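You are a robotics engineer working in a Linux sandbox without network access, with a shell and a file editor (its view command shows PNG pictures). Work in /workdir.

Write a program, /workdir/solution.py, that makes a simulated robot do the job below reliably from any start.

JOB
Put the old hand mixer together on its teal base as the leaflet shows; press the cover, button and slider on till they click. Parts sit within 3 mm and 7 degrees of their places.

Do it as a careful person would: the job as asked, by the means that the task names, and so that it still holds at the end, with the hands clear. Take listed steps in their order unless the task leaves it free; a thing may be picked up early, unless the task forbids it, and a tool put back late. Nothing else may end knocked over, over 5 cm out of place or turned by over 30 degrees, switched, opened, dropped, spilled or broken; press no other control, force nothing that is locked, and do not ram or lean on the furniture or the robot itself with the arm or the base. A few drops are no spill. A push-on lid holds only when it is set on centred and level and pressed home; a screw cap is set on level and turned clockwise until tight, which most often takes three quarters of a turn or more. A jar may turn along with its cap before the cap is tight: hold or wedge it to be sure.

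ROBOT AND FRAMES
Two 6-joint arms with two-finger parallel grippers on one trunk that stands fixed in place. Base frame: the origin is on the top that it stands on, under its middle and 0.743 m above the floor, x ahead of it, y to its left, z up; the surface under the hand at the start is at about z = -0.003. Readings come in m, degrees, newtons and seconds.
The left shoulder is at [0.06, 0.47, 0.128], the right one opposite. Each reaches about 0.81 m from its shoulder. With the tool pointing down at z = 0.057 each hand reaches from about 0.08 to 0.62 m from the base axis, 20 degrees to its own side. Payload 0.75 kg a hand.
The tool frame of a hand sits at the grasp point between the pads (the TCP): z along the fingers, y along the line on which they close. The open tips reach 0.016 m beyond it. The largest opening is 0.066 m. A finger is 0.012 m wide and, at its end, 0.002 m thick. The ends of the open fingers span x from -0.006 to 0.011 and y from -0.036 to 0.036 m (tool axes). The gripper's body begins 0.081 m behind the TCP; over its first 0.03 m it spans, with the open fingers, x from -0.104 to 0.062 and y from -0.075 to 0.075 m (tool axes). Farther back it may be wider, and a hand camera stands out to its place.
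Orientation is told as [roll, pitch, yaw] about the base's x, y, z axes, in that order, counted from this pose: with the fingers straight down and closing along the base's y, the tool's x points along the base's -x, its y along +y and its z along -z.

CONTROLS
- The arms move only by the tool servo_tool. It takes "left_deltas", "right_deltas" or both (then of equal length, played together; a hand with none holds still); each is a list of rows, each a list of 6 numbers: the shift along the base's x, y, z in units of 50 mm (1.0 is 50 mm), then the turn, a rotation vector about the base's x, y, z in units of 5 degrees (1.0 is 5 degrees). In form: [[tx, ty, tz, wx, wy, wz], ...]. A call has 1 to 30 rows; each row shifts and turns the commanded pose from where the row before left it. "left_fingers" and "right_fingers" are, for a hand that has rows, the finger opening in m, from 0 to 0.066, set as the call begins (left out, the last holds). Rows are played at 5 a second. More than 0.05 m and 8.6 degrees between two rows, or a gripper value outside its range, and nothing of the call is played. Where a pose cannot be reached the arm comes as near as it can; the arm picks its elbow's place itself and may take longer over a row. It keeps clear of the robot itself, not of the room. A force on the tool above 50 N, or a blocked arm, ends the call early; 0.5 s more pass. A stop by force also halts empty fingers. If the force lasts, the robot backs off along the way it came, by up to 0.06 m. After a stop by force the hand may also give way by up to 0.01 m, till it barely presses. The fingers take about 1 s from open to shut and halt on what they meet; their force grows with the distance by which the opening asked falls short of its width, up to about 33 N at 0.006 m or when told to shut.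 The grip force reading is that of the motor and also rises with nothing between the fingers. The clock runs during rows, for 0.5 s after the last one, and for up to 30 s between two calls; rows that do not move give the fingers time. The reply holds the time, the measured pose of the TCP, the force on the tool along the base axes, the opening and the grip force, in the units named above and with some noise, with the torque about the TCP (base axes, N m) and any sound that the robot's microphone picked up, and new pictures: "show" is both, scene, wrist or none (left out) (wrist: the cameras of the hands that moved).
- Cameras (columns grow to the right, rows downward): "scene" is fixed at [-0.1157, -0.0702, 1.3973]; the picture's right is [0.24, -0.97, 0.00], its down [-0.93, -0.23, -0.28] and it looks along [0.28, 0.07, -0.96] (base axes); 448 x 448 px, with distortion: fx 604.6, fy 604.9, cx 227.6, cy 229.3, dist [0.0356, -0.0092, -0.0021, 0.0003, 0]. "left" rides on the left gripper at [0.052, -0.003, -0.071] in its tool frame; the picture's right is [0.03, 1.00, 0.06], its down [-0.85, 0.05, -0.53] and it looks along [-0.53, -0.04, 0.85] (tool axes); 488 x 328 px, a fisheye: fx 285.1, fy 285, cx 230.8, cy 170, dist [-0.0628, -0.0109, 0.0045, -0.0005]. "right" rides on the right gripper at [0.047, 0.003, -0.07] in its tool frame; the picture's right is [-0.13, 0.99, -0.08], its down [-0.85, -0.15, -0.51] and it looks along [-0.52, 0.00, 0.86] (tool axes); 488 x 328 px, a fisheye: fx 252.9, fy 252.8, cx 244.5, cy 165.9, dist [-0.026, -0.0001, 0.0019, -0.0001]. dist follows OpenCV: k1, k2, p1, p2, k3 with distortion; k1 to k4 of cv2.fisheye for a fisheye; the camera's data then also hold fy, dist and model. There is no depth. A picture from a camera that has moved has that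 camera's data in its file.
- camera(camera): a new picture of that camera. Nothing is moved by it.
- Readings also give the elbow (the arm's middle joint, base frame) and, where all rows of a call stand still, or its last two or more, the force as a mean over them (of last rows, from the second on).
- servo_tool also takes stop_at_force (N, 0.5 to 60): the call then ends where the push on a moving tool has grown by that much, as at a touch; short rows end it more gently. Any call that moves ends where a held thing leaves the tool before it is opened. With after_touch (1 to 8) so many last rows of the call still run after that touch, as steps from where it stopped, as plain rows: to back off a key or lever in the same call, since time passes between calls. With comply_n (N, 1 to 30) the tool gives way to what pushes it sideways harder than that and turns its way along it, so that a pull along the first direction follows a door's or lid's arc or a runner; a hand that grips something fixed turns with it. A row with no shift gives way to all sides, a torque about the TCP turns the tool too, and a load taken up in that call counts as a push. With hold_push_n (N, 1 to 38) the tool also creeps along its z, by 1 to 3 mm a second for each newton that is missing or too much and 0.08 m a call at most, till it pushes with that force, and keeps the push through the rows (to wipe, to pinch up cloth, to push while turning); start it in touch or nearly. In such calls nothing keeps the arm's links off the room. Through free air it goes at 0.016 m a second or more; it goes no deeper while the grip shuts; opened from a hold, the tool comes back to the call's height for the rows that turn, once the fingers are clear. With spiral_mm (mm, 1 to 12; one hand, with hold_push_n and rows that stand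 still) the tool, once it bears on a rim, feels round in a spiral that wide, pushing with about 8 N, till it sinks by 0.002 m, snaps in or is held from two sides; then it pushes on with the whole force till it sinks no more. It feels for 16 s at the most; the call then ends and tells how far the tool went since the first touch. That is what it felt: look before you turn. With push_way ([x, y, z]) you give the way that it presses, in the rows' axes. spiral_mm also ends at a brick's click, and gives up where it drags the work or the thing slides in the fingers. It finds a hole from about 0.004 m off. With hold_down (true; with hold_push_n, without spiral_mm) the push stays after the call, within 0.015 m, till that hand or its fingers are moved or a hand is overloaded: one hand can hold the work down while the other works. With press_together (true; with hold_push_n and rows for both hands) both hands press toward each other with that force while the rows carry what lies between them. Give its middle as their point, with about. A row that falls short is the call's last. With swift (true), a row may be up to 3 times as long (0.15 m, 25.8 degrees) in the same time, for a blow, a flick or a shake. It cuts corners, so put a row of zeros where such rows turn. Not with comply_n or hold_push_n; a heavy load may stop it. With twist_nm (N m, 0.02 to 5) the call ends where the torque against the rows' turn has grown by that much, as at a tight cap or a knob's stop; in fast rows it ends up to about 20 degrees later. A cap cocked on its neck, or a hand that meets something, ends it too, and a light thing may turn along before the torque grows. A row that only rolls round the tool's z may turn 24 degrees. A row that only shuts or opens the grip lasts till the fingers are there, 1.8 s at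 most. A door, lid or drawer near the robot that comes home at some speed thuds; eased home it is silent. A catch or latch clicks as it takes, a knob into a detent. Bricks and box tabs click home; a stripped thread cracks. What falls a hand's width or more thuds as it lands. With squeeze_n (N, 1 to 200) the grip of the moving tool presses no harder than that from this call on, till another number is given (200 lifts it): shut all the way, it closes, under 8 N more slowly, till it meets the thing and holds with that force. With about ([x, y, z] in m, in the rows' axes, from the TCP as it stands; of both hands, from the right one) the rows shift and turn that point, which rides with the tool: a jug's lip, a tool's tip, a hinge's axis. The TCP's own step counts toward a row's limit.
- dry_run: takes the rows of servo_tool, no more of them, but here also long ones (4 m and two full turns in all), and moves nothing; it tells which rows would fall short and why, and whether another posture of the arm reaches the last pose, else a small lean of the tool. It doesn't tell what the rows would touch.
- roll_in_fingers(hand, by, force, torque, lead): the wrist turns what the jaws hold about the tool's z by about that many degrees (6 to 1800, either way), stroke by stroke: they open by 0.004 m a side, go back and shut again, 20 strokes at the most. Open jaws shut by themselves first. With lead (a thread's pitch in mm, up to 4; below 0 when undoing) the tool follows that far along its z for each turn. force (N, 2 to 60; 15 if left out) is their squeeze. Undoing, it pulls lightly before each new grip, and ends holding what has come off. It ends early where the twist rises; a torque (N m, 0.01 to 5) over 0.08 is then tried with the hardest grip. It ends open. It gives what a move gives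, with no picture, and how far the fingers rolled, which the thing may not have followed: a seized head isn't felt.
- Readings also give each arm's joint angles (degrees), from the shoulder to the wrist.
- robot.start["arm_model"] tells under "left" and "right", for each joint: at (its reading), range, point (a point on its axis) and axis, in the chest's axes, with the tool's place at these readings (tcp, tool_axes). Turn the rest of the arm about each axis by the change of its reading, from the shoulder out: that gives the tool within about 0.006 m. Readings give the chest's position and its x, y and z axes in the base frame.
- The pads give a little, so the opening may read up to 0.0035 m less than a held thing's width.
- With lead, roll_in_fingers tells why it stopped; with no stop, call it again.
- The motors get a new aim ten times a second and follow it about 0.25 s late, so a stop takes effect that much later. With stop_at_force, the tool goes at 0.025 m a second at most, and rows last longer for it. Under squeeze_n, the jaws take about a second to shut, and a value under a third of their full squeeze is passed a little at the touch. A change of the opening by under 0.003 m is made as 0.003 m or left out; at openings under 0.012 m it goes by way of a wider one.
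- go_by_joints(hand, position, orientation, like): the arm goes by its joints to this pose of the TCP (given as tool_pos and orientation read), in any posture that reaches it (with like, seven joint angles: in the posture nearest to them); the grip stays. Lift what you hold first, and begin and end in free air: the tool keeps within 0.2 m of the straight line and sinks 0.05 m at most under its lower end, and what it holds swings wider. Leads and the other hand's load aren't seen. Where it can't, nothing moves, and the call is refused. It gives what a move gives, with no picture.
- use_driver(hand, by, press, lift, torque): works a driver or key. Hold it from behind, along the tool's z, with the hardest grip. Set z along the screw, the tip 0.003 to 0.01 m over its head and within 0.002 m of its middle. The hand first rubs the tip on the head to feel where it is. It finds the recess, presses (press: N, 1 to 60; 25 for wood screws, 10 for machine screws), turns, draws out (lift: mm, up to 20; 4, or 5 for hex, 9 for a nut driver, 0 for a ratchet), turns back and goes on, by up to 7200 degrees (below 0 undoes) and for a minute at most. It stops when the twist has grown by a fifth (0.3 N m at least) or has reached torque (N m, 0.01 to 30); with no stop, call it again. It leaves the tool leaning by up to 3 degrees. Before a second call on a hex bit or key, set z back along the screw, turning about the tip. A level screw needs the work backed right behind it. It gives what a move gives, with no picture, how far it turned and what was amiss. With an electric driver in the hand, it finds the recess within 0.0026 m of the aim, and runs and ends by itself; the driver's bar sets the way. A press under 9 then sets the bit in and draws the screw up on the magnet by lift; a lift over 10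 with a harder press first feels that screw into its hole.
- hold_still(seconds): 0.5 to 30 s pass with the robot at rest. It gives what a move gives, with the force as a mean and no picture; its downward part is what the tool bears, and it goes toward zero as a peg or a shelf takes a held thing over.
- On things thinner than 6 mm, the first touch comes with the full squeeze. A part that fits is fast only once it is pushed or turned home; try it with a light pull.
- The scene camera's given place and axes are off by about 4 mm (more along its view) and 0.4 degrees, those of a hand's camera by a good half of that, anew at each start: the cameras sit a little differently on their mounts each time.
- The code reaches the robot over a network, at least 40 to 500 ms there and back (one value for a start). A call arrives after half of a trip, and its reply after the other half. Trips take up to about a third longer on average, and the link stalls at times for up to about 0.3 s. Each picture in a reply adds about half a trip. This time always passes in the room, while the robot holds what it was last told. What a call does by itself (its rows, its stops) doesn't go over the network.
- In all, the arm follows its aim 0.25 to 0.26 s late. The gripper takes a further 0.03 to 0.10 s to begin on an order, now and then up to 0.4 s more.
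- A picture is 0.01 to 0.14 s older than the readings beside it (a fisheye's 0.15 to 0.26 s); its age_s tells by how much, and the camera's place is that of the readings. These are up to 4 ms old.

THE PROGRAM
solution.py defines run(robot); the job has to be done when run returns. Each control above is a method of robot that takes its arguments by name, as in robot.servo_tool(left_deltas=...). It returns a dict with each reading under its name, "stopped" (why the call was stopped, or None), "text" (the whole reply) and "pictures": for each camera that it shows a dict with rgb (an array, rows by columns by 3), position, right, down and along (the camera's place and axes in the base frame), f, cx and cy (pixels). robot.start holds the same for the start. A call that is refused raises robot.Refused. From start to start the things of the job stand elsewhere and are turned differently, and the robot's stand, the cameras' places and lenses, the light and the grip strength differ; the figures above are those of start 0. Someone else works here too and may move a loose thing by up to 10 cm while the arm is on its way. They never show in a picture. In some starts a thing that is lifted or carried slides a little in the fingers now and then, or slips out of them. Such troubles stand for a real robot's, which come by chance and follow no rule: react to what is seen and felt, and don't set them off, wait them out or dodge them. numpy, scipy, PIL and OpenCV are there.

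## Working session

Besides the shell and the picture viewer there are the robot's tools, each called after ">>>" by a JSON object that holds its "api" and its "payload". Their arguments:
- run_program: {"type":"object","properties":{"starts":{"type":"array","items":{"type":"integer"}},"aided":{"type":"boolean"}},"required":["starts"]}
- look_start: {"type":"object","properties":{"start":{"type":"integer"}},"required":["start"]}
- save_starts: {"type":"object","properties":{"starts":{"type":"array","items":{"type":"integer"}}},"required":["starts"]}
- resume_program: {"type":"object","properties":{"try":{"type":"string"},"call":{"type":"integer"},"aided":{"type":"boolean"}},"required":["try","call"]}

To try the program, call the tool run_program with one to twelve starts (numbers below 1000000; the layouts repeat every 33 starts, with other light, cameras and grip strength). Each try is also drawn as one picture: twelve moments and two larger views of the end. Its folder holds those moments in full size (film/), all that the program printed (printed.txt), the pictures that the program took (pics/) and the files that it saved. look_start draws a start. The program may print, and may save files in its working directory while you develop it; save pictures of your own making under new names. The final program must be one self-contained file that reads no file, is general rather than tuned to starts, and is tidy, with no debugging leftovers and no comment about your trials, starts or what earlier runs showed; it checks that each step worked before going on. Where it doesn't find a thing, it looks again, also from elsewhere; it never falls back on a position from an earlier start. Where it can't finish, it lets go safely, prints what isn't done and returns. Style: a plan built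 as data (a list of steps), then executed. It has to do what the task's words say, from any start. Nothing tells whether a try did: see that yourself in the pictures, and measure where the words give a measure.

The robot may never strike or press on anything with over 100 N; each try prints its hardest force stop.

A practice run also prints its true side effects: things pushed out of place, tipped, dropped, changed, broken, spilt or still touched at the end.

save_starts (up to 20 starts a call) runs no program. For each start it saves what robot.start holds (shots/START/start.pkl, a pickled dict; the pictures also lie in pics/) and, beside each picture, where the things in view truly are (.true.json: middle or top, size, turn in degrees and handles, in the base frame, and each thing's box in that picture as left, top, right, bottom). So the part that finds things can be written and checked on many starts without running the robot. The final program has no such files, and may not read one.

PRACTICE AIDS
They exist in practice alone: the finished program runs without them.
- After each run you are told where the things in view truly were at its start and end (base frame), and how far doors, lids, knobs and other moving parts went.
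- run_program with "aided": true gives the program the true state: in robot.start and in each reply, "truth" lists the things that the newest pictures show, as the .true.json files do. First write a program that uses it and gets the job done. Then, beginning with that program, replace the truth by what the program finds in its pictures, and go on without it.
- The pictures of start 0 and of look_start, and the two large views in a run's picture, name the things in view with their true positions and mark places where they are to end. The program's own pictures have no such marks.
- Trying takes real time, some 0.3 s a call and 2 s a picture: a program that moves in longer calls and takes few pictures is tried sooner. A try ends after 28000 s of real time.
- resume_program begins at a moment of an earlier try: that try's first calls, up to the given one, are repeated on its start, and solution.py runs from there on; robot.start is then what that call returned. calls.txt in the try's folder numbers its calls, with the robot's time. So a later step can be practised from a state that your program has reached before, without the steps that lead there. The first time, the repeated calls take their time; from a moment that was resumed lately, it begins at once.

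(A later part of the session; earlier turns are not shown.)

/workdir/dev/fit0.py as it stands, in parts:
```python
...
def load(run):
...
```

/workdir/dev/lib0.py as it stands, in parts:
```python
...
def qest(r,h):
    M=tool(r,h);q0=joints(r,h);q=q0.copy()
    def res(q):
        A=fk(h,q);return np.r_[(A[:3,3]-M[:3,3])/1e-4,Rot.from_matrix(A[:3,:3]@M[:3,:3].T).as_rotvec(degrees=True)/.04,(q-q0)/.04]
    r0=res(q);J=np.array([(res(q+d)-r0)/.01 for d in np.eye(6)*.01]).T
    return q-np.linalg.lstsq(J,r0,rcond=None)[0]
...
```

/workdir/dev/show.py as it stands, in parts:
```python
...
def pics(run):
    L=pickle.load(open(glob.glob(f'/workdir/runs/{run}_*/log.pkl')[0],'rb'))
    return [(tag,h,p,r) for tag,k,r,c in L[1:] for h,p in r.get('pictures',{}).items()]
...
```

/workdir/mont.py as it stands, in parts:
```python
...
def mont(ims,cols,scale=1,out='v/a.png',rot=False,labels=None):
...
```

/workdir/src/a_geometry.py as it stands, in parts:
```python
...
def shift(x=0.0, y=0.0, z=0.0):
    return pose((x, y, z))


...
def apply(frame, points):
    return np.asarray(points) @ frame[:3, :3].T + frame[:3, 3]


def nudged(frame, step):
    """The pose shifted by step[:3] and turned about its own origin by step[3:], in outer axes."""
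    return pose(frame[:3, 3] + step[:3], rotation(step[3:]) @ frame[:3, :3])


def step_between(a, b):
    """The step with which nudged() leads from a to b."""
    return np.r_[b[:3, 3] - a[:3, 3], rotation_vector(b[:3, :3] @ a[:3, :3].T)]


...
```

```bash
cd /workdir && cat dev/fit0.py dev/t1.py dev/show.py mont.py tab.py dev/man1.py solution.py; ls v | tail -50
```

```text
import sys;sys.path[:0]=['/workdir/src','/workdir/dev','/workdir']
import lib0,pickle,glob,time
from mont import mont
from models import *
from c_view import *
from scipy.optimize import least_squares
np.set_printoptions(precision=1,suppress=True,linewidth=200)
SH={n:make(n) for n in list(D)+['finger2']}
def tpose(t,s):
    n=NAMES[t['name']];R=rz(t['yaw'])@rx(t['tilt'])
    return pose(t['centre'])@R@pose(-SH[n].middle*s)
def S(s): return np.diag([s,s,s,1])
class V: pass
def load(run):
    L=pickle.load(open(glob.glob(f'/workdir/runs/{run}*/log.pkl')[0],'rb'));tr=[t for t in L[0][2]['truth'] if t['name'] in NAMES]
    s=[t['size'][0]/.78 for t in tr if 'board' in t['name']][0]
    things=[[NAMES[t['name']],tpose(t,s),t] for t in tr];out=[]
    for tag,k,r,c in L[1:]:
        for h,p in r.get('pictures',{}).items():
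            v=V();v.tag,v.h,v.r,v.rgb,v.lens,v.s,v.things,v.run=tag,h,r,p['rgb'],Lens(p),s,things,run
            v.tool0=lib0.tool(r,h);C=lib0.camT(p);u,_,w=np.linalg.svd(C[:3,:3]);C[:3,:3]=u@w;v.cam0=C;v.cam=C.copy();v.mount=inv(v.tool0)@C;v.op=r[h+'_opening']
            v.im=cv2.GaussianBlur(np.sqrt(v.rgb.astype(np.float32)+8)*16,(0,0),.6);v.i=len(out);out.append(v)
    return out
def stage(v):
    return Stage([(SH[n],inv(v.cam)@P@S(v.s)) for n,P,t in v.things]+[(SH['finger'],inv(v.mount)@shift(y=v.op/2)),(SH['finger2'],inv(v.mount)@shift(y=-v.op/2))])
def geom(v,F,P,Tn):
    X=apply(F,P);r=unit(X);a=unit(np.cross(r,Tn@F[:3,:3].T));u=v.lens.pixels(X)
    t=unit(v.lens.pixels(X+1e-5*Tn@F[:3,:3].T)-u);n=np.c_[-t[:,1],t[:,0]];n*=np.sign(((v.lens.pixels(r+1e-4*a)-u)*n).sum(1))[:,None]
    return u,t,n
def profile(v,u,t,n,R):
    o=np.arange(-R-1,R+1.01,.5);p=0
    for k in(-1,0,1):
        m=(u[:,None]+o[None,:,None]*n[:,None]+k*t[:,None]).astype(np.float32);p=p+cv2.remap(v.im,m[...,0],m[...,1],cv2.INTER_CUBIC,borderMode=cv2.BORDER_REPLICATE)/3
    return o[1:-1],length(p[:,2:]-p[:,:-2])
def match(v,st,k,R):
    P,Tn,lab,own=st.outline(k,v.lens)
    if len(P)<4: return None
    F=st.placed[k][1];u,t,n=geom(v,F,P,Tn);o,g=profile(v,u,t,n,R)
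    c=g[:,1:-1];pk=(c>=g[:,:-2])&(c>g[:,2:])&(c>2.5);sc=pk*c/(c+10)*np.exp(-.5*(o[1:-1]/(R*.6))**2)
    j=sc.argmax(1);i=np.arange(len(P));a,b,c=g[i,j],g[i,j+1],g[i,j+2];d=o[j+1]+.25*(a-c)/np.minimum(a-2*b+c,-1e-6)
    ok=sc.max(1)>0
    return P[ok],(u+d[:,None]*n)[ok],n[ok],(b/(b+8))[ok],len(P)
def resid(v,F,m,P=None): return ((v.lens.pixels(apply(F,m[0] if P is None else P))-m[1])*m[2]).sum(1)*m[3]
U=np.array([MM]*3+[1]*3)
def fit_mount(v):
    m0=v.mount
    for R in(10,6,3,2):
        st=stage(v);n=len(v.things);ms=[(s,match(v,st,n+k,R)) for k,s in enumerate((1,-1))]
        f=lambda x:np.concatenate([resid(v,inv(nudged(m0,x*U))@shift(y=s*v.op/2),m) for s,m in ms]+[x/[3,3,3,.3,.3,.3]])
        v.mount=nudged(m0,least_squares(f,step_between(m0,v.mount)/U,loss='cauchy',f_scale=R/4).x*U)
def coarse(v):
    st=stage(v);gx,gy=cv2.Sobel(v.im,-1,1,0)/8,cv2.Sobel(v.im,-1,0,1)/8;acc=np.zeros((61,61))
    gx,gy=[np.pad(g,((30,30),(30,30),(0,0))) for g in(gx,gy)]
    for k in range(len(v.things)):
        P,Tn,lab,own=st.outline(k,v.lens)
        if not len(P): continue
        u,t,n=geom(v,st.placed[k][1],P,Tn);w=(.15/length(apply(st.placed[k][1],P)))**2
        for (x,y),(a,b),ww in zip(u.round().astype(int),n,w):
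            g=length(gx[y:y+61,x:x+61]*a+gy[y:y+61,x:x+61]*b);acc+=g/(g+15)*ww
    y,x=np.unravel_index(cv2.GaussianBlur(acc,(0,0),1.5).argmax(),acc.shape)
    v.cam=v.cam@shift(-(x-30)/270*.15,-(y-30)/270*.15)
def fit_cam(v,Rs=(10,8,6,4,3,2),prior=None,sig=(5,5,5,3,3,3)):
    c0=v.cam0 if prior is None else prior;m=inv(v.tool0)@v.cam0;t0=c0@inv(m)
    for R in Rs:
        st=stage(v);ms=[(v.things[k][1]@S(v.s),match(v,st,k,R)) for k in range(len(v.things))];ms=[a for a in ms if a[1]]
        def f(x):
            C=inv(nudged(t0,x*U)@m);return np.concatenate([resid(v,C@P,mm) for P,mm in ms]+[x/sig])
        r=least_squares(f,step_between(t0,v.cam@inv(m))/U,loss='cauchy',f_scale=R/4,max_nfev=8);v.cam=nudged(t0,r.x*U)@m
    v.err=step_between(v.tool0,v.cam@inv(m))/U;v.q=(abs(r.fun)<.5).sum()/max(1,sum(a[1][4] for a in ms))
def overlay(v,z=2,box=None,gamma=.8):
    im=cv2.resize(((v.rgb[...,::-1]/255.)**gamma*255).astype(np.uint8),None,fx=z,fy=z,interpolation=cv2.INTER_CUBIC);st=stage(v)
    for k,(sh,F) in enumerate(st.placed):
        P=st.outline(k,v.lens,spacing=6/z,most=3000)[0]
        for u in v.lens.pixels(apply(F,P)): cv2.circle(im,tuple((((u+.5)*z-.5)*8).round().astype(int).tolist()),6,(255,0,255),-1,cv2.LINE_AA,3)
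    if box is not None: im=cv2.getRectSubPix(im,(int(box[2]*z),int(box[2]*z)),(int(box[0]*z),int(box[1]*z)))
    return im
import scipy.sparse as sp
def attach(sh,P):
    a,b=sh.points[sh.edges].transpose(1,0,2);d=b-a;L2=(d*d).sum(1)
    t=np.clip((P@d.T-(a*d).sum(1))/L2,0,1);e=((P[:,None]-a-t[...,None]*d)**2).sum(2).argmin(1)
    return sh.edges[e,0],sh.edges[e,1],t[np.arange(len(P)),e][:,None]
def dverts(n,keys):
    b=n.rstrip('2');v0=verts(n,D[b]);return np.stack([(verts(n,{**D[b],k:D[b][k]+.01})-v0)/.01 for k in keys],-1) if keys else np.zeros(v0.shape+(0,))
def grad(v,X,m):
    u=v.lens.pixels(X);return np.stack([((v.lens.pixels(X+e*1e-6)-u)*m[2]).sum(1)/1e-6 for e in np.eye(3)],1)*m[3][:,None]
def j6(g,X): return np.c_[g*MM,np.cross(X,g)*np.pi/180]
def savedims():
    json.dump({n:{k:round(float(x),2) for k,x in d.items()} for n,d in D.items()},open('/workdir/dev/dims.json','w'))
def bundle(Vs,names,Rs,fixed={},ps=.4):
    D0={n:dict(D[n]) for n in D}
    for R in Rs:
        idx={};N=0
        def alloc(k,n):
            nonlocal N
            if k not in idx: idx[k]=np.arange(N,N+n);N+=n
            return idx[k]
        keys={n:[k for k in D[n] if n in names and k not in fixed.get(n,())] for n in D};dV={n:dverts(n,keys[n]) for n in D};blocks=[];TH={}
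        for v in Vs:
            st=stage(v);tl=v.cam@inv(v.cam0)@v.tool0;ci=alloc(id(v),6);w=1/np.array([6,6,6,4,4,4]);blocks.append((ci,np.diag(w),step_between(v.tool0,tl)/U*w));good=tot=0
            for k,th in enumerate(v.things):
                m=match(v,st,k,R)
                if not m: continue
                n=th[0];TH[id(th)]=th;F=st.placed[k][1];X=apply(F,m[0]);r=resid(v,F,m);g=grad(v,X,m);gw=g@v.cam[:3,:3].T;Xw=apply(v.cam,X)
                a,b,t=attach(SH[n],m[0]);dP=dV[n][a]*(1-t[...,None])+dV[n][b]*t[...,None]
                J=np.c_[-j6(gw,Xw-tl[:3,3]),j6(gw,Xw-th[1][:3,3]),np.einsum('ni,nik->nk',g@F[:3,:3],dP)];w=1/np.sqrt(1+(r/(R/4))**2)/.7
                blocks.append((np.r_[ci,alloc(id(th),6),alloc(n,len(keys[n]))],J*w[:,None],r*w));good+=(abs(r/m[3])<.7).sum();tot+=m[4]
            v.q=good/max(tot,1)
        for k,th in TH.items():
            t=th[2];s=[v.s for v in Vs if any(x is th for x in v.things)][0];c=apply(th[1],SH[th[0]].middle*s)
            blocks.append((idx[k],j6(np.eye(3),np.tile(c-th[1][:3,3],(3,1)))/(ps*MM),(c-t['centre'])/(ps*MM)))
            if t['tilt']==0: w=1/np.array([.02,.02,.3]);blocks.append((idx[k][3:],np.diag(w),rotation_vector(th[1]@rz(-t['yaw']))*w))
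            else: blocks.append((idx[k][3:],np.eye(3)*.3,np.zeros(3)))
        for n in D:
            if n in idx: blocks.append((idx[n],np.eye(len(keys[n]))/1.5,np.array([D[n][k]-D0[n][k] for k in keys[n]])/1.5))
        H=np.zeros((N,N));b=np.zeros(N)
        for i,J,r in blocks: H[np.ix_(i,i)]+=J.T@J;b[i]+=J.T@r
        x=-np.linalg.solve(H,b)
        for v in Vs: m=inv(v.tool0)@v.cam0;v.cam=nudged(v.cam@inv(m),x[idx[id(v)]]*U)@m;v.err=step_between(v.tool0,v.cam@inv(m))/U
        for k,th in TH.items(): th[1]=nudged(th[1],x[idx[k]]*U)
        for n in D:
            if n in idx and keys[n]:
                for k,d in zip(keys[n],x[idx[n]]): D[n][k]+=d
                SH[n]=make(n)
        print(R,round(np.mean([v.q for v in Vs]),3),end='; ')
def pd(names):
    print()
    for n in names: print(n,' '.join(f'{k}={x:.1f}' for k,x in D[n].items()))
from fit0 import *
Vs=load('006')
for h in HANDS:
    vs=[v for v in Vs if v.h==h]
    for v in vs[:3]: m0=v.mount;fit_mount(v);print(h,step_between(m0,v.mount)/U)
    for w in vs: w.mount=v.mount
D['cover'].update(h=51,x0=-9);SH['cover']=make('cover')
for v in Vs:
    coarse(v);fit_cam(v)
names=[n for n in D if n not in('finger','board')]
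bundle(Vs,names,(6,5,4,4,3,3,2,2))
pd(names)
pickle.dump(Vs,open('v006.pkl','wb'));savedims()
for v in Vs: print(v.i,v.h[0],round(v.q,2),*v.err.round(1),'|',*lib0.joints(v.r,v.h).round().astype(int))
import sys;sys.path[:0]=['/workdir/dev','/workdir']
from lib0 import *
from mont import mont
def pics(run):
    L=pickle.load(open(glob.glob(f'/workdir/runs/{run}_*/log.pkl')[0],'rb'))
    return [(tag,h,p,r) for tag,k,r,c in L[1:] for h,p in r.get('pictures',{}).items()]
if __name__=='__main__':
    P=pics(sys.argv[1]);w=int(sys.argv[2]);ims=[];lab=[]
    for i,(tag,h,p,r) in enumerate(P):
        if any(n in str(tag) for n in sys.argv[5:]):
            im=p['rgb'][...,::-1]
            if w: im=cv2.getRectSubPix(im,(w,w),(p['cx'],p['cy']-.15*p['f']))
            ims.append(im);lab.append(f'{i} {tag}')
    mont(ims,int(sys.argv[3]),float(sys.argv[4]),rot=True,labels=lab)
import cv2,numpy as np,sys
def mont(ims,cols,scale=1,out='v/a.png',rot=False,labels=None):
    ims=[cv2.imread(i) if isinstance(i,str) else i for i in ims]
    if rot: ims=[i[::-1,::-1] for i in ims]
    ims=[cv2.resize(np.ascontiguousarray(i),None,fx=scale,fy=scale,interpolation=cv2.INTER_CUBIC if scale>1 else cv2.INTER_AREA) for i in ims]
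    h=max(i.shape[0] for i in ims);w=max(i.shape[1] for i in ims)
    rows=(len(ims)+cols-1)//cols
    M=np.zeros((rows*h,cols*w,3),np.uint8)
    for k,i in enumerate(ims):
        y,x=k//cols*h,k%cols*w
        M[y:y+i.shape[0],x:x+i.shape[1]]=i
        if labels: 
            cv2.putText(M,str(labels[k]),(x+3,y+13),0,0.45,(0,0,0),3);cv2.putText(M,str(labels[k]),(x+3,y+13),0,0.45,(255,255,255),1)
    cv2.imwrite(out,M)
if __name__=='__main__':
    import os
    a=sys.argv
    mont(a[5:],int(a[2]),float(a[3]),a[1],a[4]=='r',[os.path.basename(x)[:-4] for x in a[5:]])
import json,glob,collections
D=collections.defaultdict(list)
for s in list(range(37))+[66,67,68]:
    seen={}
    for f in glob.glob(f'shots/{s}/pics/*.true.json'):
        for t in json.load(open(f))['things']:
            seen[(t['name'],tuple(t['centre']))]=t
    for k,t in sorted(seen.items()): D[k[0]].append((s,t))
import sys
for n in sys.argv[1:]:
    print(n)
    out=[]
    for s,t in D[n]:
        c=[round(x*1000) for x in t['centre']]
        out.append(f"{s}:{c[0]},{c[1]},{c[2]} y{t['yaw']:.0f} t{t['tilt']}")
    print(' | '.join(out))
    print(' sizes',collections.Counter(tuple(round(x*1000) for x in t['size']) for s,t in D[n]))
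print(D.keys(), set(k for n in D for s,t in D[n] for k in t))
from show import *
from scipy.optimize import least_squares
np.set_printoptions(precision=1,suppress=True,linewidth=200)
P=pics('006');s=.994
obs={0:(100,dict(ring=(559,208),ip=(563,362),op=(592,464),om=(698,419),cp=(250,290),cm=(428,236),sp=(322,510),sm=(501,452))),
2:(60,dict(bc=(1197,190),bs=(1322,176),ring=(1203,264),im=(1316,203),om=(1404,194),op=(1436,247),ip=(1339,257),cm=(1208,348),cp=(1245,492),sm=(1424,312),sp=(1499,436))),
3:(70,dict(bc=(705,1043),bs=(624,1159),ip=(446,999),im=(552,1064),om=(489,1123),cp=(352,843),cm=(481,907))),
4:(80,dict(bs=(1225,783),bc=(1117,866),ring=(1203,963),om=(1333,784),op=(1409,835),ip=(1343,894),im=(1261,837),cm=(1290,1058),cp=(1446,1180),sm=(1438,909)))}
g0=dict(bx=-64,by=16.5,bz=20,rx=-32,ry=-22,rz=15,x0=-42,x1=-18,y0=8,y1=31,sz=22,c0=-2,c1=40,cy=25,cz=13)
def pts(g):
    g=type('G',(),dict(zip(g0,g)))
    return dict(bc=(g.bx,-g.by,g.bz),bs=(g.bx,g.by,g.bz),ring=(g.rx,g.ry,g.rz),im=(g.x0,g.y0,g.sz),om=(g.x0,g.y1,g.sz),op=(g.x1,g.y1,g.sz),ip=(g.x1,g.y0,g.sz),cm=(g.c0,-g.cy,g.cz),cp=(g.c1,-g.cy,g.cz),sm=(g.c0,g.cy,g.cz),sp=(g.c1,g.cy,g.cz))
B=T([.258,-.062,.017],Rz(146))
def res(x):
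    X=pts(x[:15]);out=[(x[:15]-list(g0.values()))/5]
    for k,(i,(x0,o)) in enumerate(obs.items()):
        d=x[15+6*k:21+6*k];p=P[i][2];M=tool(P[i][3],'right')
        C=M@T(d[:3]/1e3,Rot.from_rotvec(d[3:],degrees=True).as_matrix())@np.linalg.inv(M)@camT(p)
        out.append(d/5)
        for n,(u,v) in o.items():
            uv=np.array([x0+329-((u%924+.5)/2.8-.5),229-((v%644+.5)/2.8-.5)])
            out.append((proj(p,B[:3,:3]@np.array(X[n])*s/1e3+B[:3,3],C)-uv)/.5)
    return np.concatenate(out)
r=least_squares(res,np.r_[list(g0.values()),np.zeros(24)])
print(r.cost,dict(zip(g0,r.x.round(1).tolist())));print(r.x[15:].reshape(-1,6));print(np.array([joints(P[i][3],'right') for i in obs]))
import sys; sys.path.insert(0,'/workdir/dev')
from lib0 import *
def run(robot):
    b=Bot(robot);h='left'
    b.move('right',T([.3,-.3,.22],eul([0,0,0])))
    b.move(h,T([.25,.05,.1],eul([0,0,0])))
    q=ik(h,b.cmd[h]);q0=q.copy();e6=np.eye(6)[5]
    for mode in ('d0.5','d1','d2','gbj'):
        rng=np.random.default_rng(0)
        seq=[q0+rng.uniform(-1,1,6)*[1.2,1.6,1.6,1.5,1.5,1.5] for i in range(16)]+[q0-1.5]+[q0+.06*i for i in range(16)]
        for i,qn in enumerate(seq):
            if mode=='gbj':
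                M=fk(h,qn);b.cmd[h]=M
                r=b.call('go_by_joints',mode,hand=h,position=list(M[:3,3]),orientation=list(Rot.from_matrix(M[:3,:3]@R0).as_euler('xyz',degrees=True)),like=list(np.insert(qn,2,0)))
            else:
                a=float(mode[1:])
                r=jrows(b,h,[(q+qn)/2+a*e6,qn-a*e6,qn+a*e6,qn],mode)
            q=qn
        print(mode,r['t'],time.time())
    b.save()
a.png
b.png
```

View /workdir/start0/pics/000_scene.png

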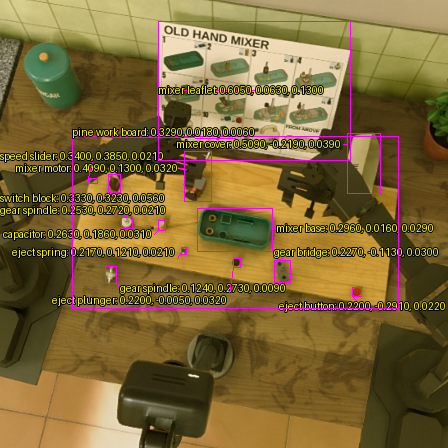

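```bash
cd /workdir && python3 - <<'E'
import sys;sys.path[:0]=['dev']
from show import *
P=pics('006')
print([(i,p[0]) for i,p in enumerate(P)])
idx=[0,3,6,10,14,18,24,28,33,38,42,48]
mont([P[i][2]['rgb'][...,::-1] for i in idx],3,1,rot=True,labels=[f'{i} {P[i][0]}' for i in idx])
E
ls runs/006_start13 runs/006_start13/film | head -40; cat runs/006_start13/pics/$(ls runs/006_start13/pics | grep json | head -8 | tail -1) | head -c 1500
```

```text
[(0, 'mixer base'), (1, 'mixer base'), (2, 'mixer base'), (3, 'mixer base'), (4, 'mixer base'), (5, 'mixer motor'), (6, 'mixer motor'), (7, 'mixer motor'), (8, 'mixer motor'), (9, 'mixer motor'), (10, 'capacitor'), (11, 'capacitor'), (12, 'capacitor'), (13, 'capacitor'), (14, 'capacitor'), (15, 'switch block'), (16, 'switch block'), (17, 'switch block'), (18, 'switch block'), (19, 'switch block'), (20, 'gear spindle'), (21, 'gear spindle'), (22, 'gear spindle'), (23, 'gear spindle'), (24, 'gear spindle'), (25, 'gear spindle'), (26, 'gear spindle'), (27, 'gear spindle'), (28, 'gear spindle'), (29, 'gear bridge'), (30, 'gear bridge'), (31, 'gear bridge'), (32, 'gear bridge'), (33, 'gear bridge'), (34, 'eject spring'), (35, 'eject spring'), (36, 'eject spring'), (37, 'eject spring'), (38, 'eject spring'), (39, 'eject plunger'), (40, 'eject plunger'), (41, 'eject plunger'), (42, 'mixer cover'), (43, 'mixer cover'), (44, 'mixer cover'), (45, 'mixer cover'), (46, 'mixer cover'), (47, 'eject button'), (48, 'speed slider'), (49, 'speed slider'), (50, 'speed slider'), (51, 'speed slider')]
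runs/006_start13:
calls.txt
film
film.png
log.pkl
pics
printed.txt
solution.py

runs/006_start13/film:
00_0s.png
01_19s.png
02_46s.png
03_63s.png
04_93s.png
05_119s.png
06_148s.png
07_179s.png
08_229s.png
09_270s.png
10_338s.png
11_393s.png
{"position": [0.2506, 0.0176, 0.1776], "right": [0.9929, 0.1134, -0.0359], "down": [0.111, -0.774, 0.6233], "along": [0.0429, -0.6228, -0.7811], "f": 284.8, "cx": 258.6, "cy": 163.0, "fy": 284.6, "dist": [-0.0568, -0.0037, 0.0009, 0.0001], "model": "fisheye", "age_s": 0.204}
```

View /workdir/v/a.png

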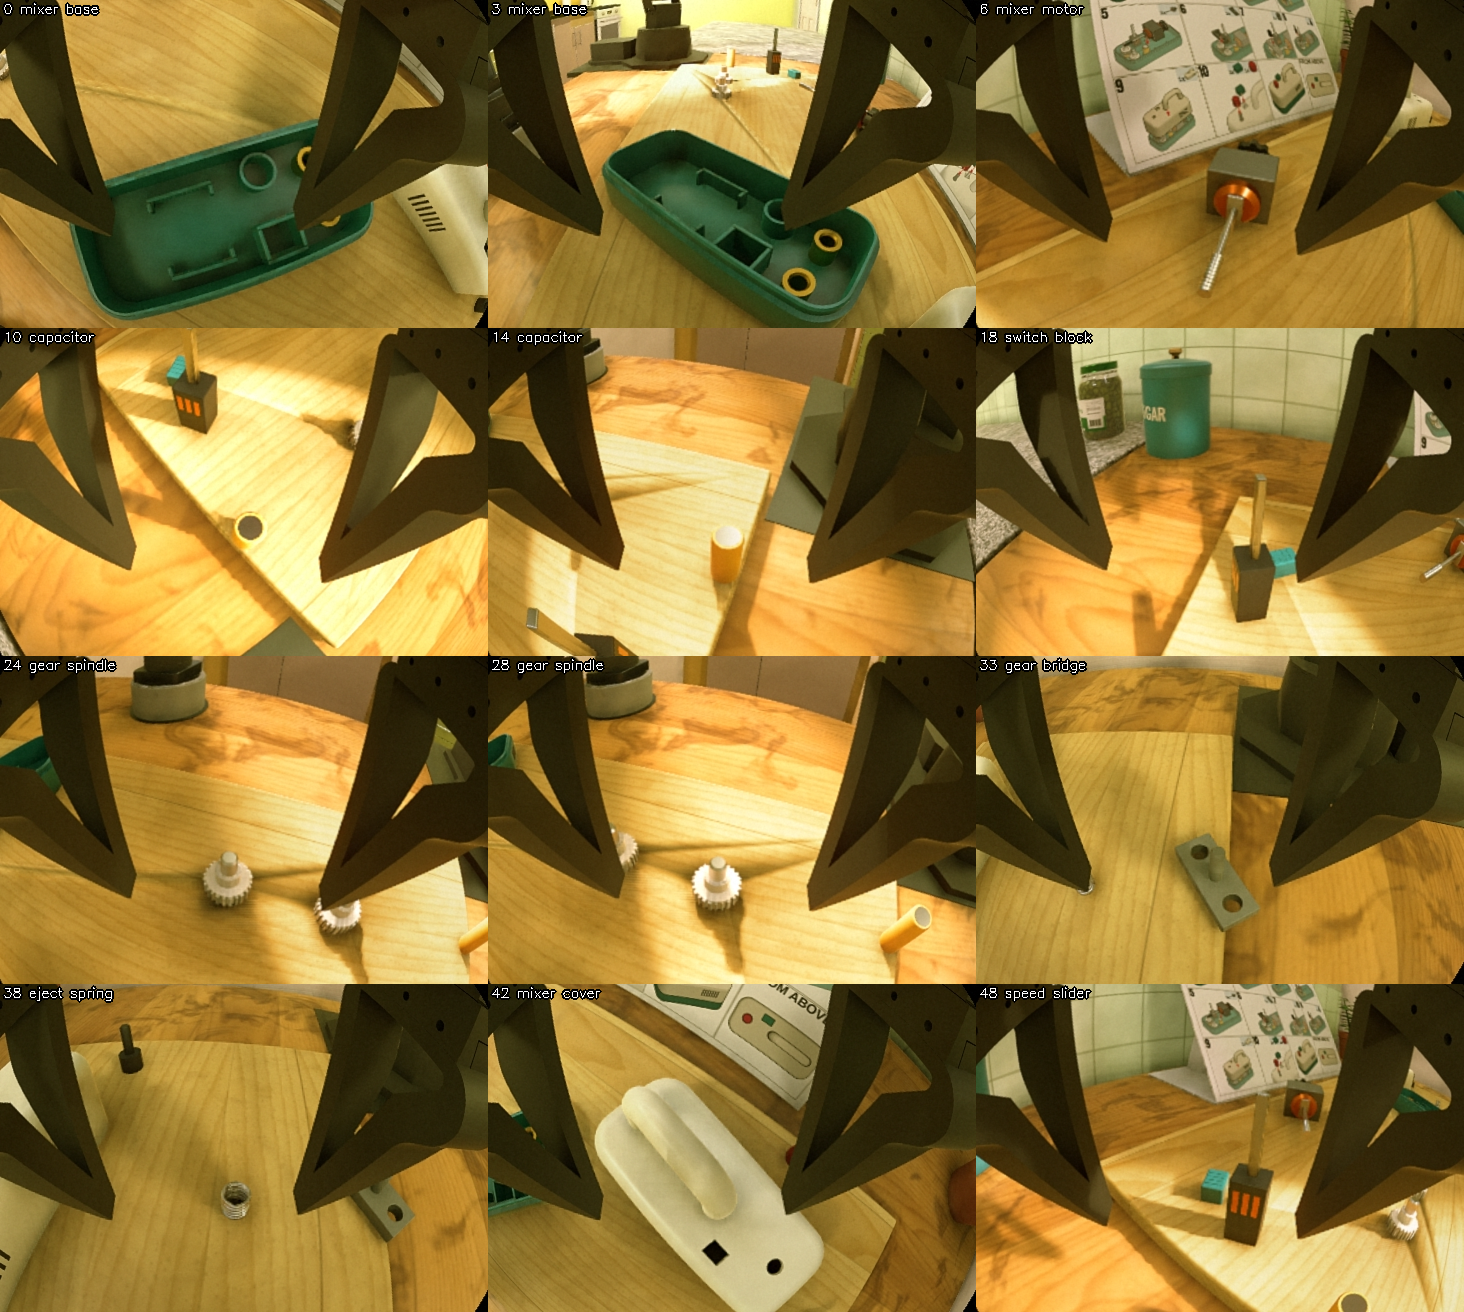

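```bash
cd /workdir/dev && cat > t3.py <<'E'
from fit0 import *
Vs=pickle.load(open('v006.pkl','rb'))
def chain(h,q):
    s=SIDE[h];m=-s
    F=[shift(.06,s*.47,.128)@rz(m*q[0])]
    F.append(F[-1]@ry(q[1]));F.append(F[-1]@shift(.06,0,.3)@ry(q[2]-90));F.append(F[-1]@shift(.2)@rx(m*q[3]));F.append(F[-1]@shift(.1)@ry(q[4]));F.append(F[-1]@shift(.07)@rx(m*q[5]))
    F.append(F[-1]@shift(.1297)@ry(90))
    ax=[m*F[0][:3,2],F[1][:3,1],F[2][:3,1],m*F[3][:3,0],F[4][:3,1],m*F[5][:3,0]]
    return F,np.array(ax)
def torque(h,q):
    F,ax=chain(h,q)
    ms=[(1,.8,(.02,0,.226)),(2,.79,(.106,0,0)),(3,.32,(.051,0,0)),(4,.41,(.047,0,.01)),(5,.6,(.045,0,.02))]
    t=np.zeros(6)
    for k,m,c in ms:
        p=apply(F[k],c)
        for j in range(k+1): t[j]+=ax[j]@np.cross(p-F[j][:3,3],[0,0,-9.81*m])
    return t
def model(h,q,x,m): 
    t=torque(h,q)
    return nudged(np.eye(4),x[18:24]*U)@chain(h,q+x[:6]+x[6:12]*t+x[24:30]*np.tanh(t/.05))[0][-1]@nudged(m,x[12:18]*U)
if __name__=='__main__':
  for h in HANDS:
    vs=[v for v in Vs if v.h==h and v.i not in(5,8,17,22,23,26,27,49)]
    for v in vs: v.qq=lib0.qest(v.r,h);v.m0=inv(v.tool0)@v.cam0
    print(h,len(vs),step_between(chain(h,vs[0].qq)[0][-1],vs[0].tool0)/U)
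    for name,sig in dict(off=[3]*6+[1e-4]*6+[2.5]*3+[.3]*3+[1e-3]*12,flex=[3]*6+[.5]*6+[2.5]*3+[.3]*3+[1e-3]*12,mnt=[3]*6+[.5]*6+[2.5]*3+[3]*3+[1e-3]*12,base=[3]*6+[.5]*6+[2.5]*3+[.3]*3+[3]*3+[.5]*3+[1e-3]*6,lash=[3]*6+[.5]*6+[2.5]*3+[.3]*3+[1e-3]*6+[.5]*6).items():
        f=lambda x:np.concatenate([step_between(model(h,v.qq,x,v.m0)@shift(z=.13),v.cam@shift(z=.13))/U/[.5,.5,.5,.3,.3,.3] for v in vs]+[x/sig])
        r=least_squares(f,np.zeros(30),loss='soft_l1',x_scale=sig)
        e=r.fun[:-30].reshape(-1,6)*[.5,.5,.5,.3,.3,.3]
        with np.printoptions(precision=2): print(name,round(r.cost,1),'rms',np.sqrt((e**2).mean(0)),'\n   ',*r.x.reshape(-1,6))
E
python3 t3.py; python3 - <<'E'
import pickle,glob
L=pickle.load(open(glob.glob('/workdir/runs/007*/log.pkl')[0],'rb'))
for tag,k,r,c in L:
    t=[x for x in r.get('truth',[]) if x['name']=='mixer base']
    print(tag,list(r.get('pictures',{})),len(r.get('truth',[])),t and (t[0]['centre'],t[0]['yaw'],t[0]['tilt']))
E
```

```text
left 20 [-0.1  0.1  0.  -0.  -0.1  0. ]
off 96.0 rms [0.93 1.5  0.92 0.38 0.44 0.38] 
    [-0.93  0.52 -0.89  0.59  2.29 -3.86] [-0. -0.  0. -0.  0.  0.] [-0.33  3.99  4.86 -0.01 -0.27 -0.  ] [ 0.  0. -0. -0.  0. -0.] [-0. -0. -0.  0.  0.  0.]
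flex 89.7 rms [0.87 1.54 0.69 0.39 0.43 0.36] 
    [-0.93  0.86 -1.32  0.56  2.12 -3.86] [ 0.   -0.04  0.12 -0.5  -0.3  -0.  ] [-0.34  3.94  4.05 -0.   -0.28 -0.  ] [ 0.  0. -0. -0.  0. -0.] [ 0. -0. -0.  0. -0. -0.]
mnt 89.3 rms [0.87 1.54 0.69 0.39 0.43 0.36] 
    [-0.93  0.86 -1.32  0.55  2.13 -4.08] [ 0.   -0.04  0.12 -0.48 -0.28 -0.  ] [-0.33  3.75  4.1  -0.   -0.3  -0.24] [ 0.  0. -0. -0.  0. -0.] [-0. -0. -0.  0. -0. -0.]
base 40.8 rms [0.59 0.31 0.45 0.31 0.48 0.34] 
    [-0.77  0.26  0.13  0.93  1.6  -3.36] [-0.   -0.01  0.03 -0.29 -0.33 -0.  ] [-0.32  2.55  1.6  -0.08 -0.26 -0.  ] [ 2.55  2.43 -1.33  0.15 -0.2  -0.53] [ 0. -0.  0. -0.  0. -0.]
lash 88.7 rms [0.9  1.5  0.66 0.39 0.43 0.35] 
    [-0.93  0.89 -1.23  0.61  2.15 -3.85] [ 0.   -0.04  0.1  -0.88 -0.06 -0.  ] [-0.34  4.01  4.22 -0.04 -0.29 -0.  ] [ 0.  0. -0. -0.  0. -0.] [-0.   -0.06 -0.03  0.14 -0.07 -0.01]
right 24 [-0.1 -0.1  0.   0.  -0.1 -0. ]
off 61.4 rms [1.08 0.57 0.71 0.2  0.23 0.21] 
    [ 0.98  0.07  0.16 -2.11 -0.7   0.51] [ 0.  0. -0.  0. -0.  0.] [-1.89  2.57 -4.02  0.24 -0.29 -0.01] [-0.  0.  0. -0. -0. -0.] [ 0.  0.  0.  0. -0.  0.]
flex 59.0 rms [1.06 0.54 0.69 0.22 0.23 0.21] 
    [ 0.98 -0.02  0.37 -2.12 -0.72  0.51] [ 0.    0.01 -0.05  0.04 -0.12  0.  ] [-1.83  2.58 -4.01  0.23 -0.28 -0.01] [-0.  0. -0. -0. -0. -0.] [-0. -0.  0.  0. -0.  0.]
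mnt 58.3 rms [1.06 0.54 0.69 0.22 0.23 0.21] 
    [ 0.98 -0.02  0.37 -2.12 -0.72  1.16] [ 0.    0.01 -0.05  0.05 -0.11  0.  ] [-1.81  2.08 -3.99  0.24 -0.3  -0.66] [-0.  0. -0. -0. -0. -0.] [-0. -0.  0.  0. -0.  0.]
base 21.8 rms [0.79 0.34 0.31 0.09 0.07 0.19] 
    [ 0.7   0.36  0.21 -2.02 -0.86  0.14] [-0.   -0.01 -0.01  0.01 -0.06  0.  ] [-2.15  1.67 -3.75  0.02 -0.22 -0.01] [-0.65  1.07 -0.79 -0.2  -0.36 -0.1 ] [-0.  0.  0.  0. -0.  0.]
lash 58.3 rms [1.03 0.52 0.69 0.23 0.24 0.21] 
    [ 0.97 -0.03  0.37 -2.13 -0.73  0.5 ] [-0.    0.01 -0.05 -0.11  0.18  0.  ] [-1.8   2.62 -3.98  0.22 -0.28 -0.01] [-0.  0. -0. -0. -0. -0.] [-0.   -0.    0.01  0.05 -0.09  0.04]
start ['scene', 'right', 'left'] 14 ([0.343, 0.047, 0.03], -133.0, 0)
None [] 15 ([0.343, 0.047, 0.03], -133.0, 0)
None [] 15 ([0.343, 0.047, 0.03], -133.0, 0)
None [] 14 ([0.343, 0.047, 0.03], -133.0, 0)
None [] 14 ([0.343, 0.047, 0.03], -133.0, 0)
finger 0 0.066 ['right'] 14 ([0.343, 0.047, 0.03], -133.0, 0)
None [] 14 ([0.343, 0.047, 0.03], -133.0, 0)
finger -90 0.066 ['right'] 14 ([0.343, 0.047, 0.03], -133.0, 0)
None [] 14 ([0.343, 0.047, 0.03], -133.0, 0)
finger -90 0.0 ['right'] 14 ([0.343, 0.047, 0.03], -133.0, 0)
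None [] 14 ([0.343, 0.047, 0.03], -133.0, 0)
finger -135 0.02 ['right'] 14 ([0.343, 0.047, 0.03], -133.0, 0)
None [] 14 ([0.343, 0.047, 0.03], -133.0, 0)
finger -180 0.02 ['right'] 14 ([0.343, 0.047, 0.03], -133.0, 0)
None [] 14 ([0.343, 0.047, 0.03], -133.0, 0)
None [] 14 ([0.343, 0.047, 0.03], -133.0, 0)
finger 90 0.02 ['right'] 14 ([0.343, 0.047, 0.03], -133.0, 0)
None [] 14 ([0.343, 0.047, 0.03], -133.0, 0)
finger 45 0.04 ['right'] 14 ([0.343, 0.047, 0.03], -133.0, 0)
None [] 14 ([0.343, 0.047, 0.03], -133.0, 0)
None [] 14 ([0.343, 0.047, 0.03], -133.0, 0)
finger 0 0.066 ['right'] 14 ([0.343, 0.047, 0.03], -133.0, 0)
None [] 14 ([0.343, 0.047, 0.03], -133.0, 0)
finger -90 0.066 ['right'] 14 ([0.343, 0.047, 0.03], -133.0, 0)
None [] 14 ([0.343, 0.047, 0.03], -133.0, 0)
finger -90 0.0 ['right'] 14 ([0.343, 0.047, 0.03], -133.0, 0)
None [] 14 ([0.343, 0.047, 0.03], -133.0, 0)
finger -135 0.02 ['right'] 14 ([0.343, 0.047, 0.03], -133.0, 0)
None [] 14 ([0.343, 0.047, 0.03], -133.0, 0)
finger -180 0.02 ['right'] 14 ([0.343, 0.047, 0.03], -133.0, 0)
None [] 14 ([0.343, 0.047, 0.03], -133.0, 0)
None [] 14 ([0.343, 0.047, 0.03], -133.0, 0)
finger 90 0.02 ['right'] 14 ([0.343, 0.047, 0.03], -133.0, 0)
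None [] 14 ([0.343, 0.047, 0.03], -133.0, 0)
finger 45 0.04 ['right'] 14 ([0.343, 0.047, 0.03], -133.0, 0)
None [] 15 ([0.343, 0.047, 0.03], -133.0, 0)
None [] 15 ([0.343, 0.047, 0.03], -133.0, 0)
step 0 [] 15 ([0.343, 0.047, 0.03], -133.0, 0)
step 0 [] 15 ([0.343, 0.047, 0.03], -133.0, 0)
step 0 [] 15 ([0.343, 0.047, 0.03], -133.0, 0)
step 0 [] 15 ([0.343, 0.047, 0.03], -133.0, 0)
step 0 [] 15 ([0.343, 0.047, 0.03], -133.0, 0)
step 0 [] 15 ([0.343, 0.047, 0.03], -133.0, 0)
step 0 [] 15 ([0.343, 0.047, 0.03], -133.0, 0)
step 0 [] 15 ([0.343, 0.047, 0.03], -133.0, 0)
step 0 [] 15 ([0.343, 0.047, 0.03], -133.0, 0)
step 0 [] 15 ([0.343, 0.047, 0.03], -133.0, 0)
step 0 [] 15 ([0.343, 0.047, 0.03], -133.0, 0)
step 0 [] 15 ([0.343, 0.047, 0.03], -133.0, 0)
step 0 [] 15 ([0.343, 0.047, 0.03], -133.0, 0)
step 0 [] 15 ([0.343, 0.047, 0.03], -133.0, 0)
step 0 [] 15 ([0.343, 0.047, 0.03], -133.0, 0)
step 0 [] 15 ([0.343, 0.047, 0.03], -133.0, 0)
step 0 [] 15 ([0.343, 0.047, 0.03], -133.0, 0)
step 0 [] 15 ([0.343, 0.047, 0.03], -133.0, 0)
step 0 [] 15 ([0.343, 0.047, 0.03], -133.0, 0)
step 0 [] 15 ([0.343, 0.047, 0.03], -133.0, 0)
step 0 [] 15 ([0.343, 0.047, 0.03], -133.0, 0)
step 0 [] 15 ([0.343, 0.047, 0.03], -133.0, 0)
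step 0 [] 15 ([0.343, 0.047, 0.03], -133.0, 0)
step 0 [] 15 ([0.343, 0.047, 0.03], -133.0, 0)
step 1 [] 15 ([0.343, 0.047, 0.03], -133.0, 0)
step 1 [] 15 ([0.343, 0.047, 0.03], -133.0, 0)
step 1 [] 15 ([0.343, 0.047, 0.03], -133.0, 0)
step 1 [] 15 ([0.343, 0.047, 0.03], -133.0, 0)
step 1 [] 15 ([0.343, 0.047, 0.03], -133.0, 0)
step 1 [] 15 ([0.343, 0.047, 0.03], -133.0, 0)
step 1 [] 15 ([0.343, 0.047, 0.03], -133.0, 0)
step 1 [] 15 ([0.343, 0.047, 0.03], -133.0, 0)
step 1 [] 15 ([0.343, 0.047, 0.03], -133.0, 0)
step 1 [] 15 ([0.343, 0.047, 0.03], -133.0, 0)
step 1 [] 15 ([0.343, 0.047, 0.03], -133.0, 0)
step 1 [] 15 ([0.343, 0.047, 0.03], -133.0, 0)
step 1 [] 15 ([0.343, 0.047, 0.03], -133.0, 0)
step 1 [] 15 ([0.343, 0.047, 0.03], -133.0, 0)
step 1 [] 15 ([0.343, 0.047, 0.03], -133.0, 0)
step 1 [] 15 ([0.343, 0.047, 0.03], -133.0, 0)
step 1 [] 15 ([0.343, 0.047, 0.03], -133.0, 0)
step 1 [] 15 ([0.343, 0.047, 0.03], -133.0, 0)
step 1 [] 15 ([0.343, 0.047, 0.03], -133.0, 0)
step 1 [] 15 ([0.343, 0.047, 0.03], -133.0, 0)
step 1 [] 15 ([0.343, 0.047, 0.03], -133.0, 0)
step 1 [] 15 ([0.343, 0.047, 0.03], -133.0, 0)
step 1 [] 15 ([0.343, 0.047, 0.03], -133.0, 0)
step 1 [] 15 ([0.343, 0.047, 0.03], -133.0, 0)
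step 2 [] 15 ([0.343, 0.047, 0.03], -133.0, 0)
step 2 [] 15 ([0.343, 0.047, 0.03], -133.0, 0)
step 2 [] 15 ([0.343, 0.047, 0.03], -133.0, 0)
step 2 [] 15 ([0.343, 0.047, 0.03], -133.0, 0)
step 2 [] 15 ([0.343, 0.047, 0.03], -133.0, 0)
step 2 [] 15 ([0.343, 0.047, 0.03], -133.0, 0)
step 2 [] 15 ([0.343, 0.047, 0.03], -133.0, 0)
step 2 [] 15 ([0.343, 0.047, 0.03], -133.0, 0)
step 2 [] 15 ([0.343, 0.047, 0.03], -133.0, 0)
step 2 [] 15 ([0.343, 0.047, 0.03], -133.0, 0)
step 2 [] 15 ([0.343, 0.047, 0.03], -133.0, 0)
step 2 [] 15 ([0.343, 0.047, 0.03], -133.0, 0)
step 2 [] 15 ([0.343, 0.047, 0.03], -133.0, 0)
step 2 [] 15 ([0.343, 0.047, 0.03], -133.0, 0)
step 2 [] 15 ([0.343, 0.047, 0.03], -133.0, 0)
step 2 [] 15 ([0.343, 0.047, 0.03], -133.0, 0)
step 2 [] 15 ([0.343, 0.047, 0.03], -133.0, 0)
step 2 [] 15 ([0.343, 0.047, 0.03], -133.0, 0)
step 2 [] 15 ([0.343, 0.047, 0.03], -133.0, 0)
step 2 [] 15 ([0.343, 0.047, 0.03], -133.0, 0)
step 2 [] 15 ([0.343, 0.047, 0.03], -133.0, 0)
step 2 [] 15 ([0.343, 0.047, 0.03], -133.0, 0)
step 2 [] 15 ([0.343, 0.047, 0.03], -133.0, 0)
step 2 [] 15 ([0.343, 0.047, 0.03], -133.0, 0)
step x [] 15 ([0.343, 0.047, 0.03], -133.0, 0)
step x [] 15 ([0.343, 0.047, 0.03], -133.0, 0)
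step x [] 15 ([0.343, 0.047, 0.03], -133.0, 0)
step x [] 15 ([0.343, 0.047, 0.03], -133.0, 0)
step x [] 15 ([0.343, 0.047, 0.03], -133.0, 0)
step x [] 15 ([0.343, 0.047, 0.03], -133.0, 0)
step x [] 15 ([0.343, 0.047, 0.03], -133.0, 0)
step x [] 15 ([0.343, 0.047, 0.03], -133.0, 0)
step x [] 15 ([0.343, 0.047, 0.03], -133.0, 0)
step x [] 15 ([0.343, 0.047, 0.03], -133.0, 0)
step y [] 15 ([0.343, 0.047, 0.03], -133.0, 0)
step y [] 15 ([0.343, 0.047, 0.03], -133.0, 0)
step y [] 15 ([0.343, 0.047, 0.03], -133.0, 0)
step y [] 15 ([0.343, 0.047, 0.03], -133.0, 0)
step y [] 15 ([0.343, 0.047, 0.03], -133.0, 0)
step y [] 15 ([0.343, 0.047, 0.03], -133.0, 0)
step y [] 15 ([0.343, 0.047, 0.03], -133.0, 0)
step y [] 15 ([0.343, 0.047, 0.03], -133.0, 0)
step y [] 15 ([0.343, 0.047, 0.03], -133.0, 0)
step y [] 15 ([0.343, 0.047, 0.03], -133.0, 0)
step z [] 15 ([0.343, 0.047, 0.03], -133.0, 0)
step z [] 15 ([0.343, 0.047, 0.03], -133.0, 0)
step z [] 15 ([0.343, 0.047, 0.03], -133.0, 0)
step z [] 15 ([0.343, 0.047, 0.03], -133.0, 0)
step z [] 15 ([0.343, 0.047, 0.03], -133.0, 0)
step z [] 15 ([0.343, 0.047, 0.03], -133.0, 0)
step z [] 15 ([0.343, 0.047, 0.03], -133.0, 0)
step z [] 15 ([0.343, 0.047, 0.03], -133.0, 0)
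step z [] 15 ([0.343, 0.047, 0.03], -133.0, 0)
step z [] 15 ([0.343, 0.047, 0.03], -133.0, 0)
step hold [] 15 ([0.343, 0.047, 0.03], -133.0, 0)
base ['left'] 15 ([0.343, 0.047, 0.03], -133.0, 0)
base ['left'] 15 ([0.343, 0.047, 0.03], -133.0, 0)
base ['left'] 15 ([0.341, 0.049, 0.03], -133.0, 0)
base ['left'] 15 ([0.338, 0.055, 0.052], -132.0, 1)
base ['left'] 15 ([0.303, 0.052, 0.064], -79.0, 2)
base ['left'] 15 ([0.305, 0.049, 0.031], -79.0, 1)
base [] 15 ([0.304, 0.049, 0.03], -79.0, 0)
base ['left'] 15 ([0.304, 0.049, 0.03], -79.0, 0)
```

```bash
cd /workdir/dev && cat > t4.py <<'E'
from t3 import *
def chain2(h,q,E):
    s=SIDE[h];m=-s;I=np.eye(4);n=lambda k:nudged(I,E[k]*U)
    F=shift(.06,s*.47,.128)@n(0)@rz(m*q[0])@n(1)@ry(q[1])@shift(.06,0,.3)@n(2)@ry(q[2]-90)@shift(.2)@n(3)@rx(m*q[3])@shift(.1)@n(4)@ry(q[4])@shift(.07)@n(5)@rx(m*q[5])@shift(.1297)@ry(90)
    return F
for h in HANDS:
    vs=[v for v in Vs if v.h==h and v.i not in(5,8,17,22,23,26,27,49)]
    for v in vs: v.qq=lib0.qest(v.r,h);v.m0=inv(v.tool0)@v.cam0;v.t=torque(h,v.qq)
    for name in('base_t','base_r','base','len','base+len','all_t','all_r','all'):
        E=np.zeros((6,6))
        if name in('base_t','base','base+len'): E[0,:3]=3
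        if name in('base_r','base','base+len'): E[0,3:5]=.5
        if 'len' in name: E[2,0]=E[2,2]=E[3,0]=2
        if name in('all_t','all'): E[:,:3]=1.5
        if name in('all_r','all'): E[:,3:]=.3
        sig=np.r_[[3]*6,[0,.1,.1,.3,.3,0],[2.5]*3,[.3]*3,E.ravel()];on=sig>0
        def f(y):
            x=np.zeros(len(sig));x[on]=y*sig[on]
            return np.concatenate([step_between(chain2(h,v.qq+x[:6]+x[6:12]*v.t,x[18:].reshape(6,6))@nudged(v.m0,x[12:18]*U)@shift(z=.13),v.cam@shift(z=.13))/U/[.5,.5,.5,.3,.3,.3] for v in vs]+[y])
        r=least_squares(f,np.zeros(on.sum()),loss='soft_l1',max_nfev=12)
        e=r.fun[:-on.sum()].reshape(-1,6)*[.5,.5,.5,.3,.3,.3]
        with np.printoptions(precision=2): print(h,name,round(r.cost,1),'rms',np.sqrt((e**2).mean(0)),(r.x*sig[on])[16:] if 'all' not in name else '')
E
python3 t4.py
```

```text
left base_t 45.9 rms [0.6  0.35 0.57 0.31 0.51 0.34] [6.32 1.23 0.23]
left base_r 89.4 rms [0.89 1.48 0.6  0.42 0.42 0.37] [ 0.19 -0.04]
left base 42.1 rms [0.58 0.32 0.46 0.33 0.48 0.34] [ 6.25  1.39  0.33  0.14 -0.2 ]
left len 85.4 rms [0.75 1.53 0.63 0.38 0.41 0.36] [-0.1  -0.79  2.78]
left base+len 45.5 rms [0.56 0.5  0.45 0.32 0.49 0.34] [ 6.41  1.75 -0.08  0.12 -0.22  0.17  0.89  0.35]
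left all_t 45.2 rms [0.59 0.25 0.56 0.31 0.49 0.34] 
left all_r 82.2 rms [0.72 1.42 0.55 0.38 0.47 0.37] 
left all 42.1 rms [0.57 0.24 0.44 0.3  0.48 0.34] 
right base_t 43.0 rms [0.91 0.39 0.73 0.17 0.19 0.2 ] [-1.9   1.44  0.52]
right base_r 42.6 rms [1.03 0.59 0.31 0.12 0.09 0.19] [-0.19 -0.31]
right base 22.1 rms [0.8  0.34 0.3  0.09 0.07 0.19] [-2.24  1.41  1.   -0.21 -0.35]
right len 58.5 rms [1.08 0.51 0.66 0.24 0.23 0.21] [-0.12 -0.29  0.79]
right base+len 22.6 rms [0.8  0.32 0.29 0.08 0.07 0.19] [-2.34  1.43  1.49 -0.19 -0.35 -0.05 -0.23  0.47]
right all_t 35.2 rms [0.83 0.38 0.55 0.15 0.12 0.2 ] 
right all_r 34.7 rms [0.8  0.57 0.32 0.11 0.07 0.18] 
right all 21.5 rms [0.74 0.31 0.29 0.08 0.07 0.18] 
```

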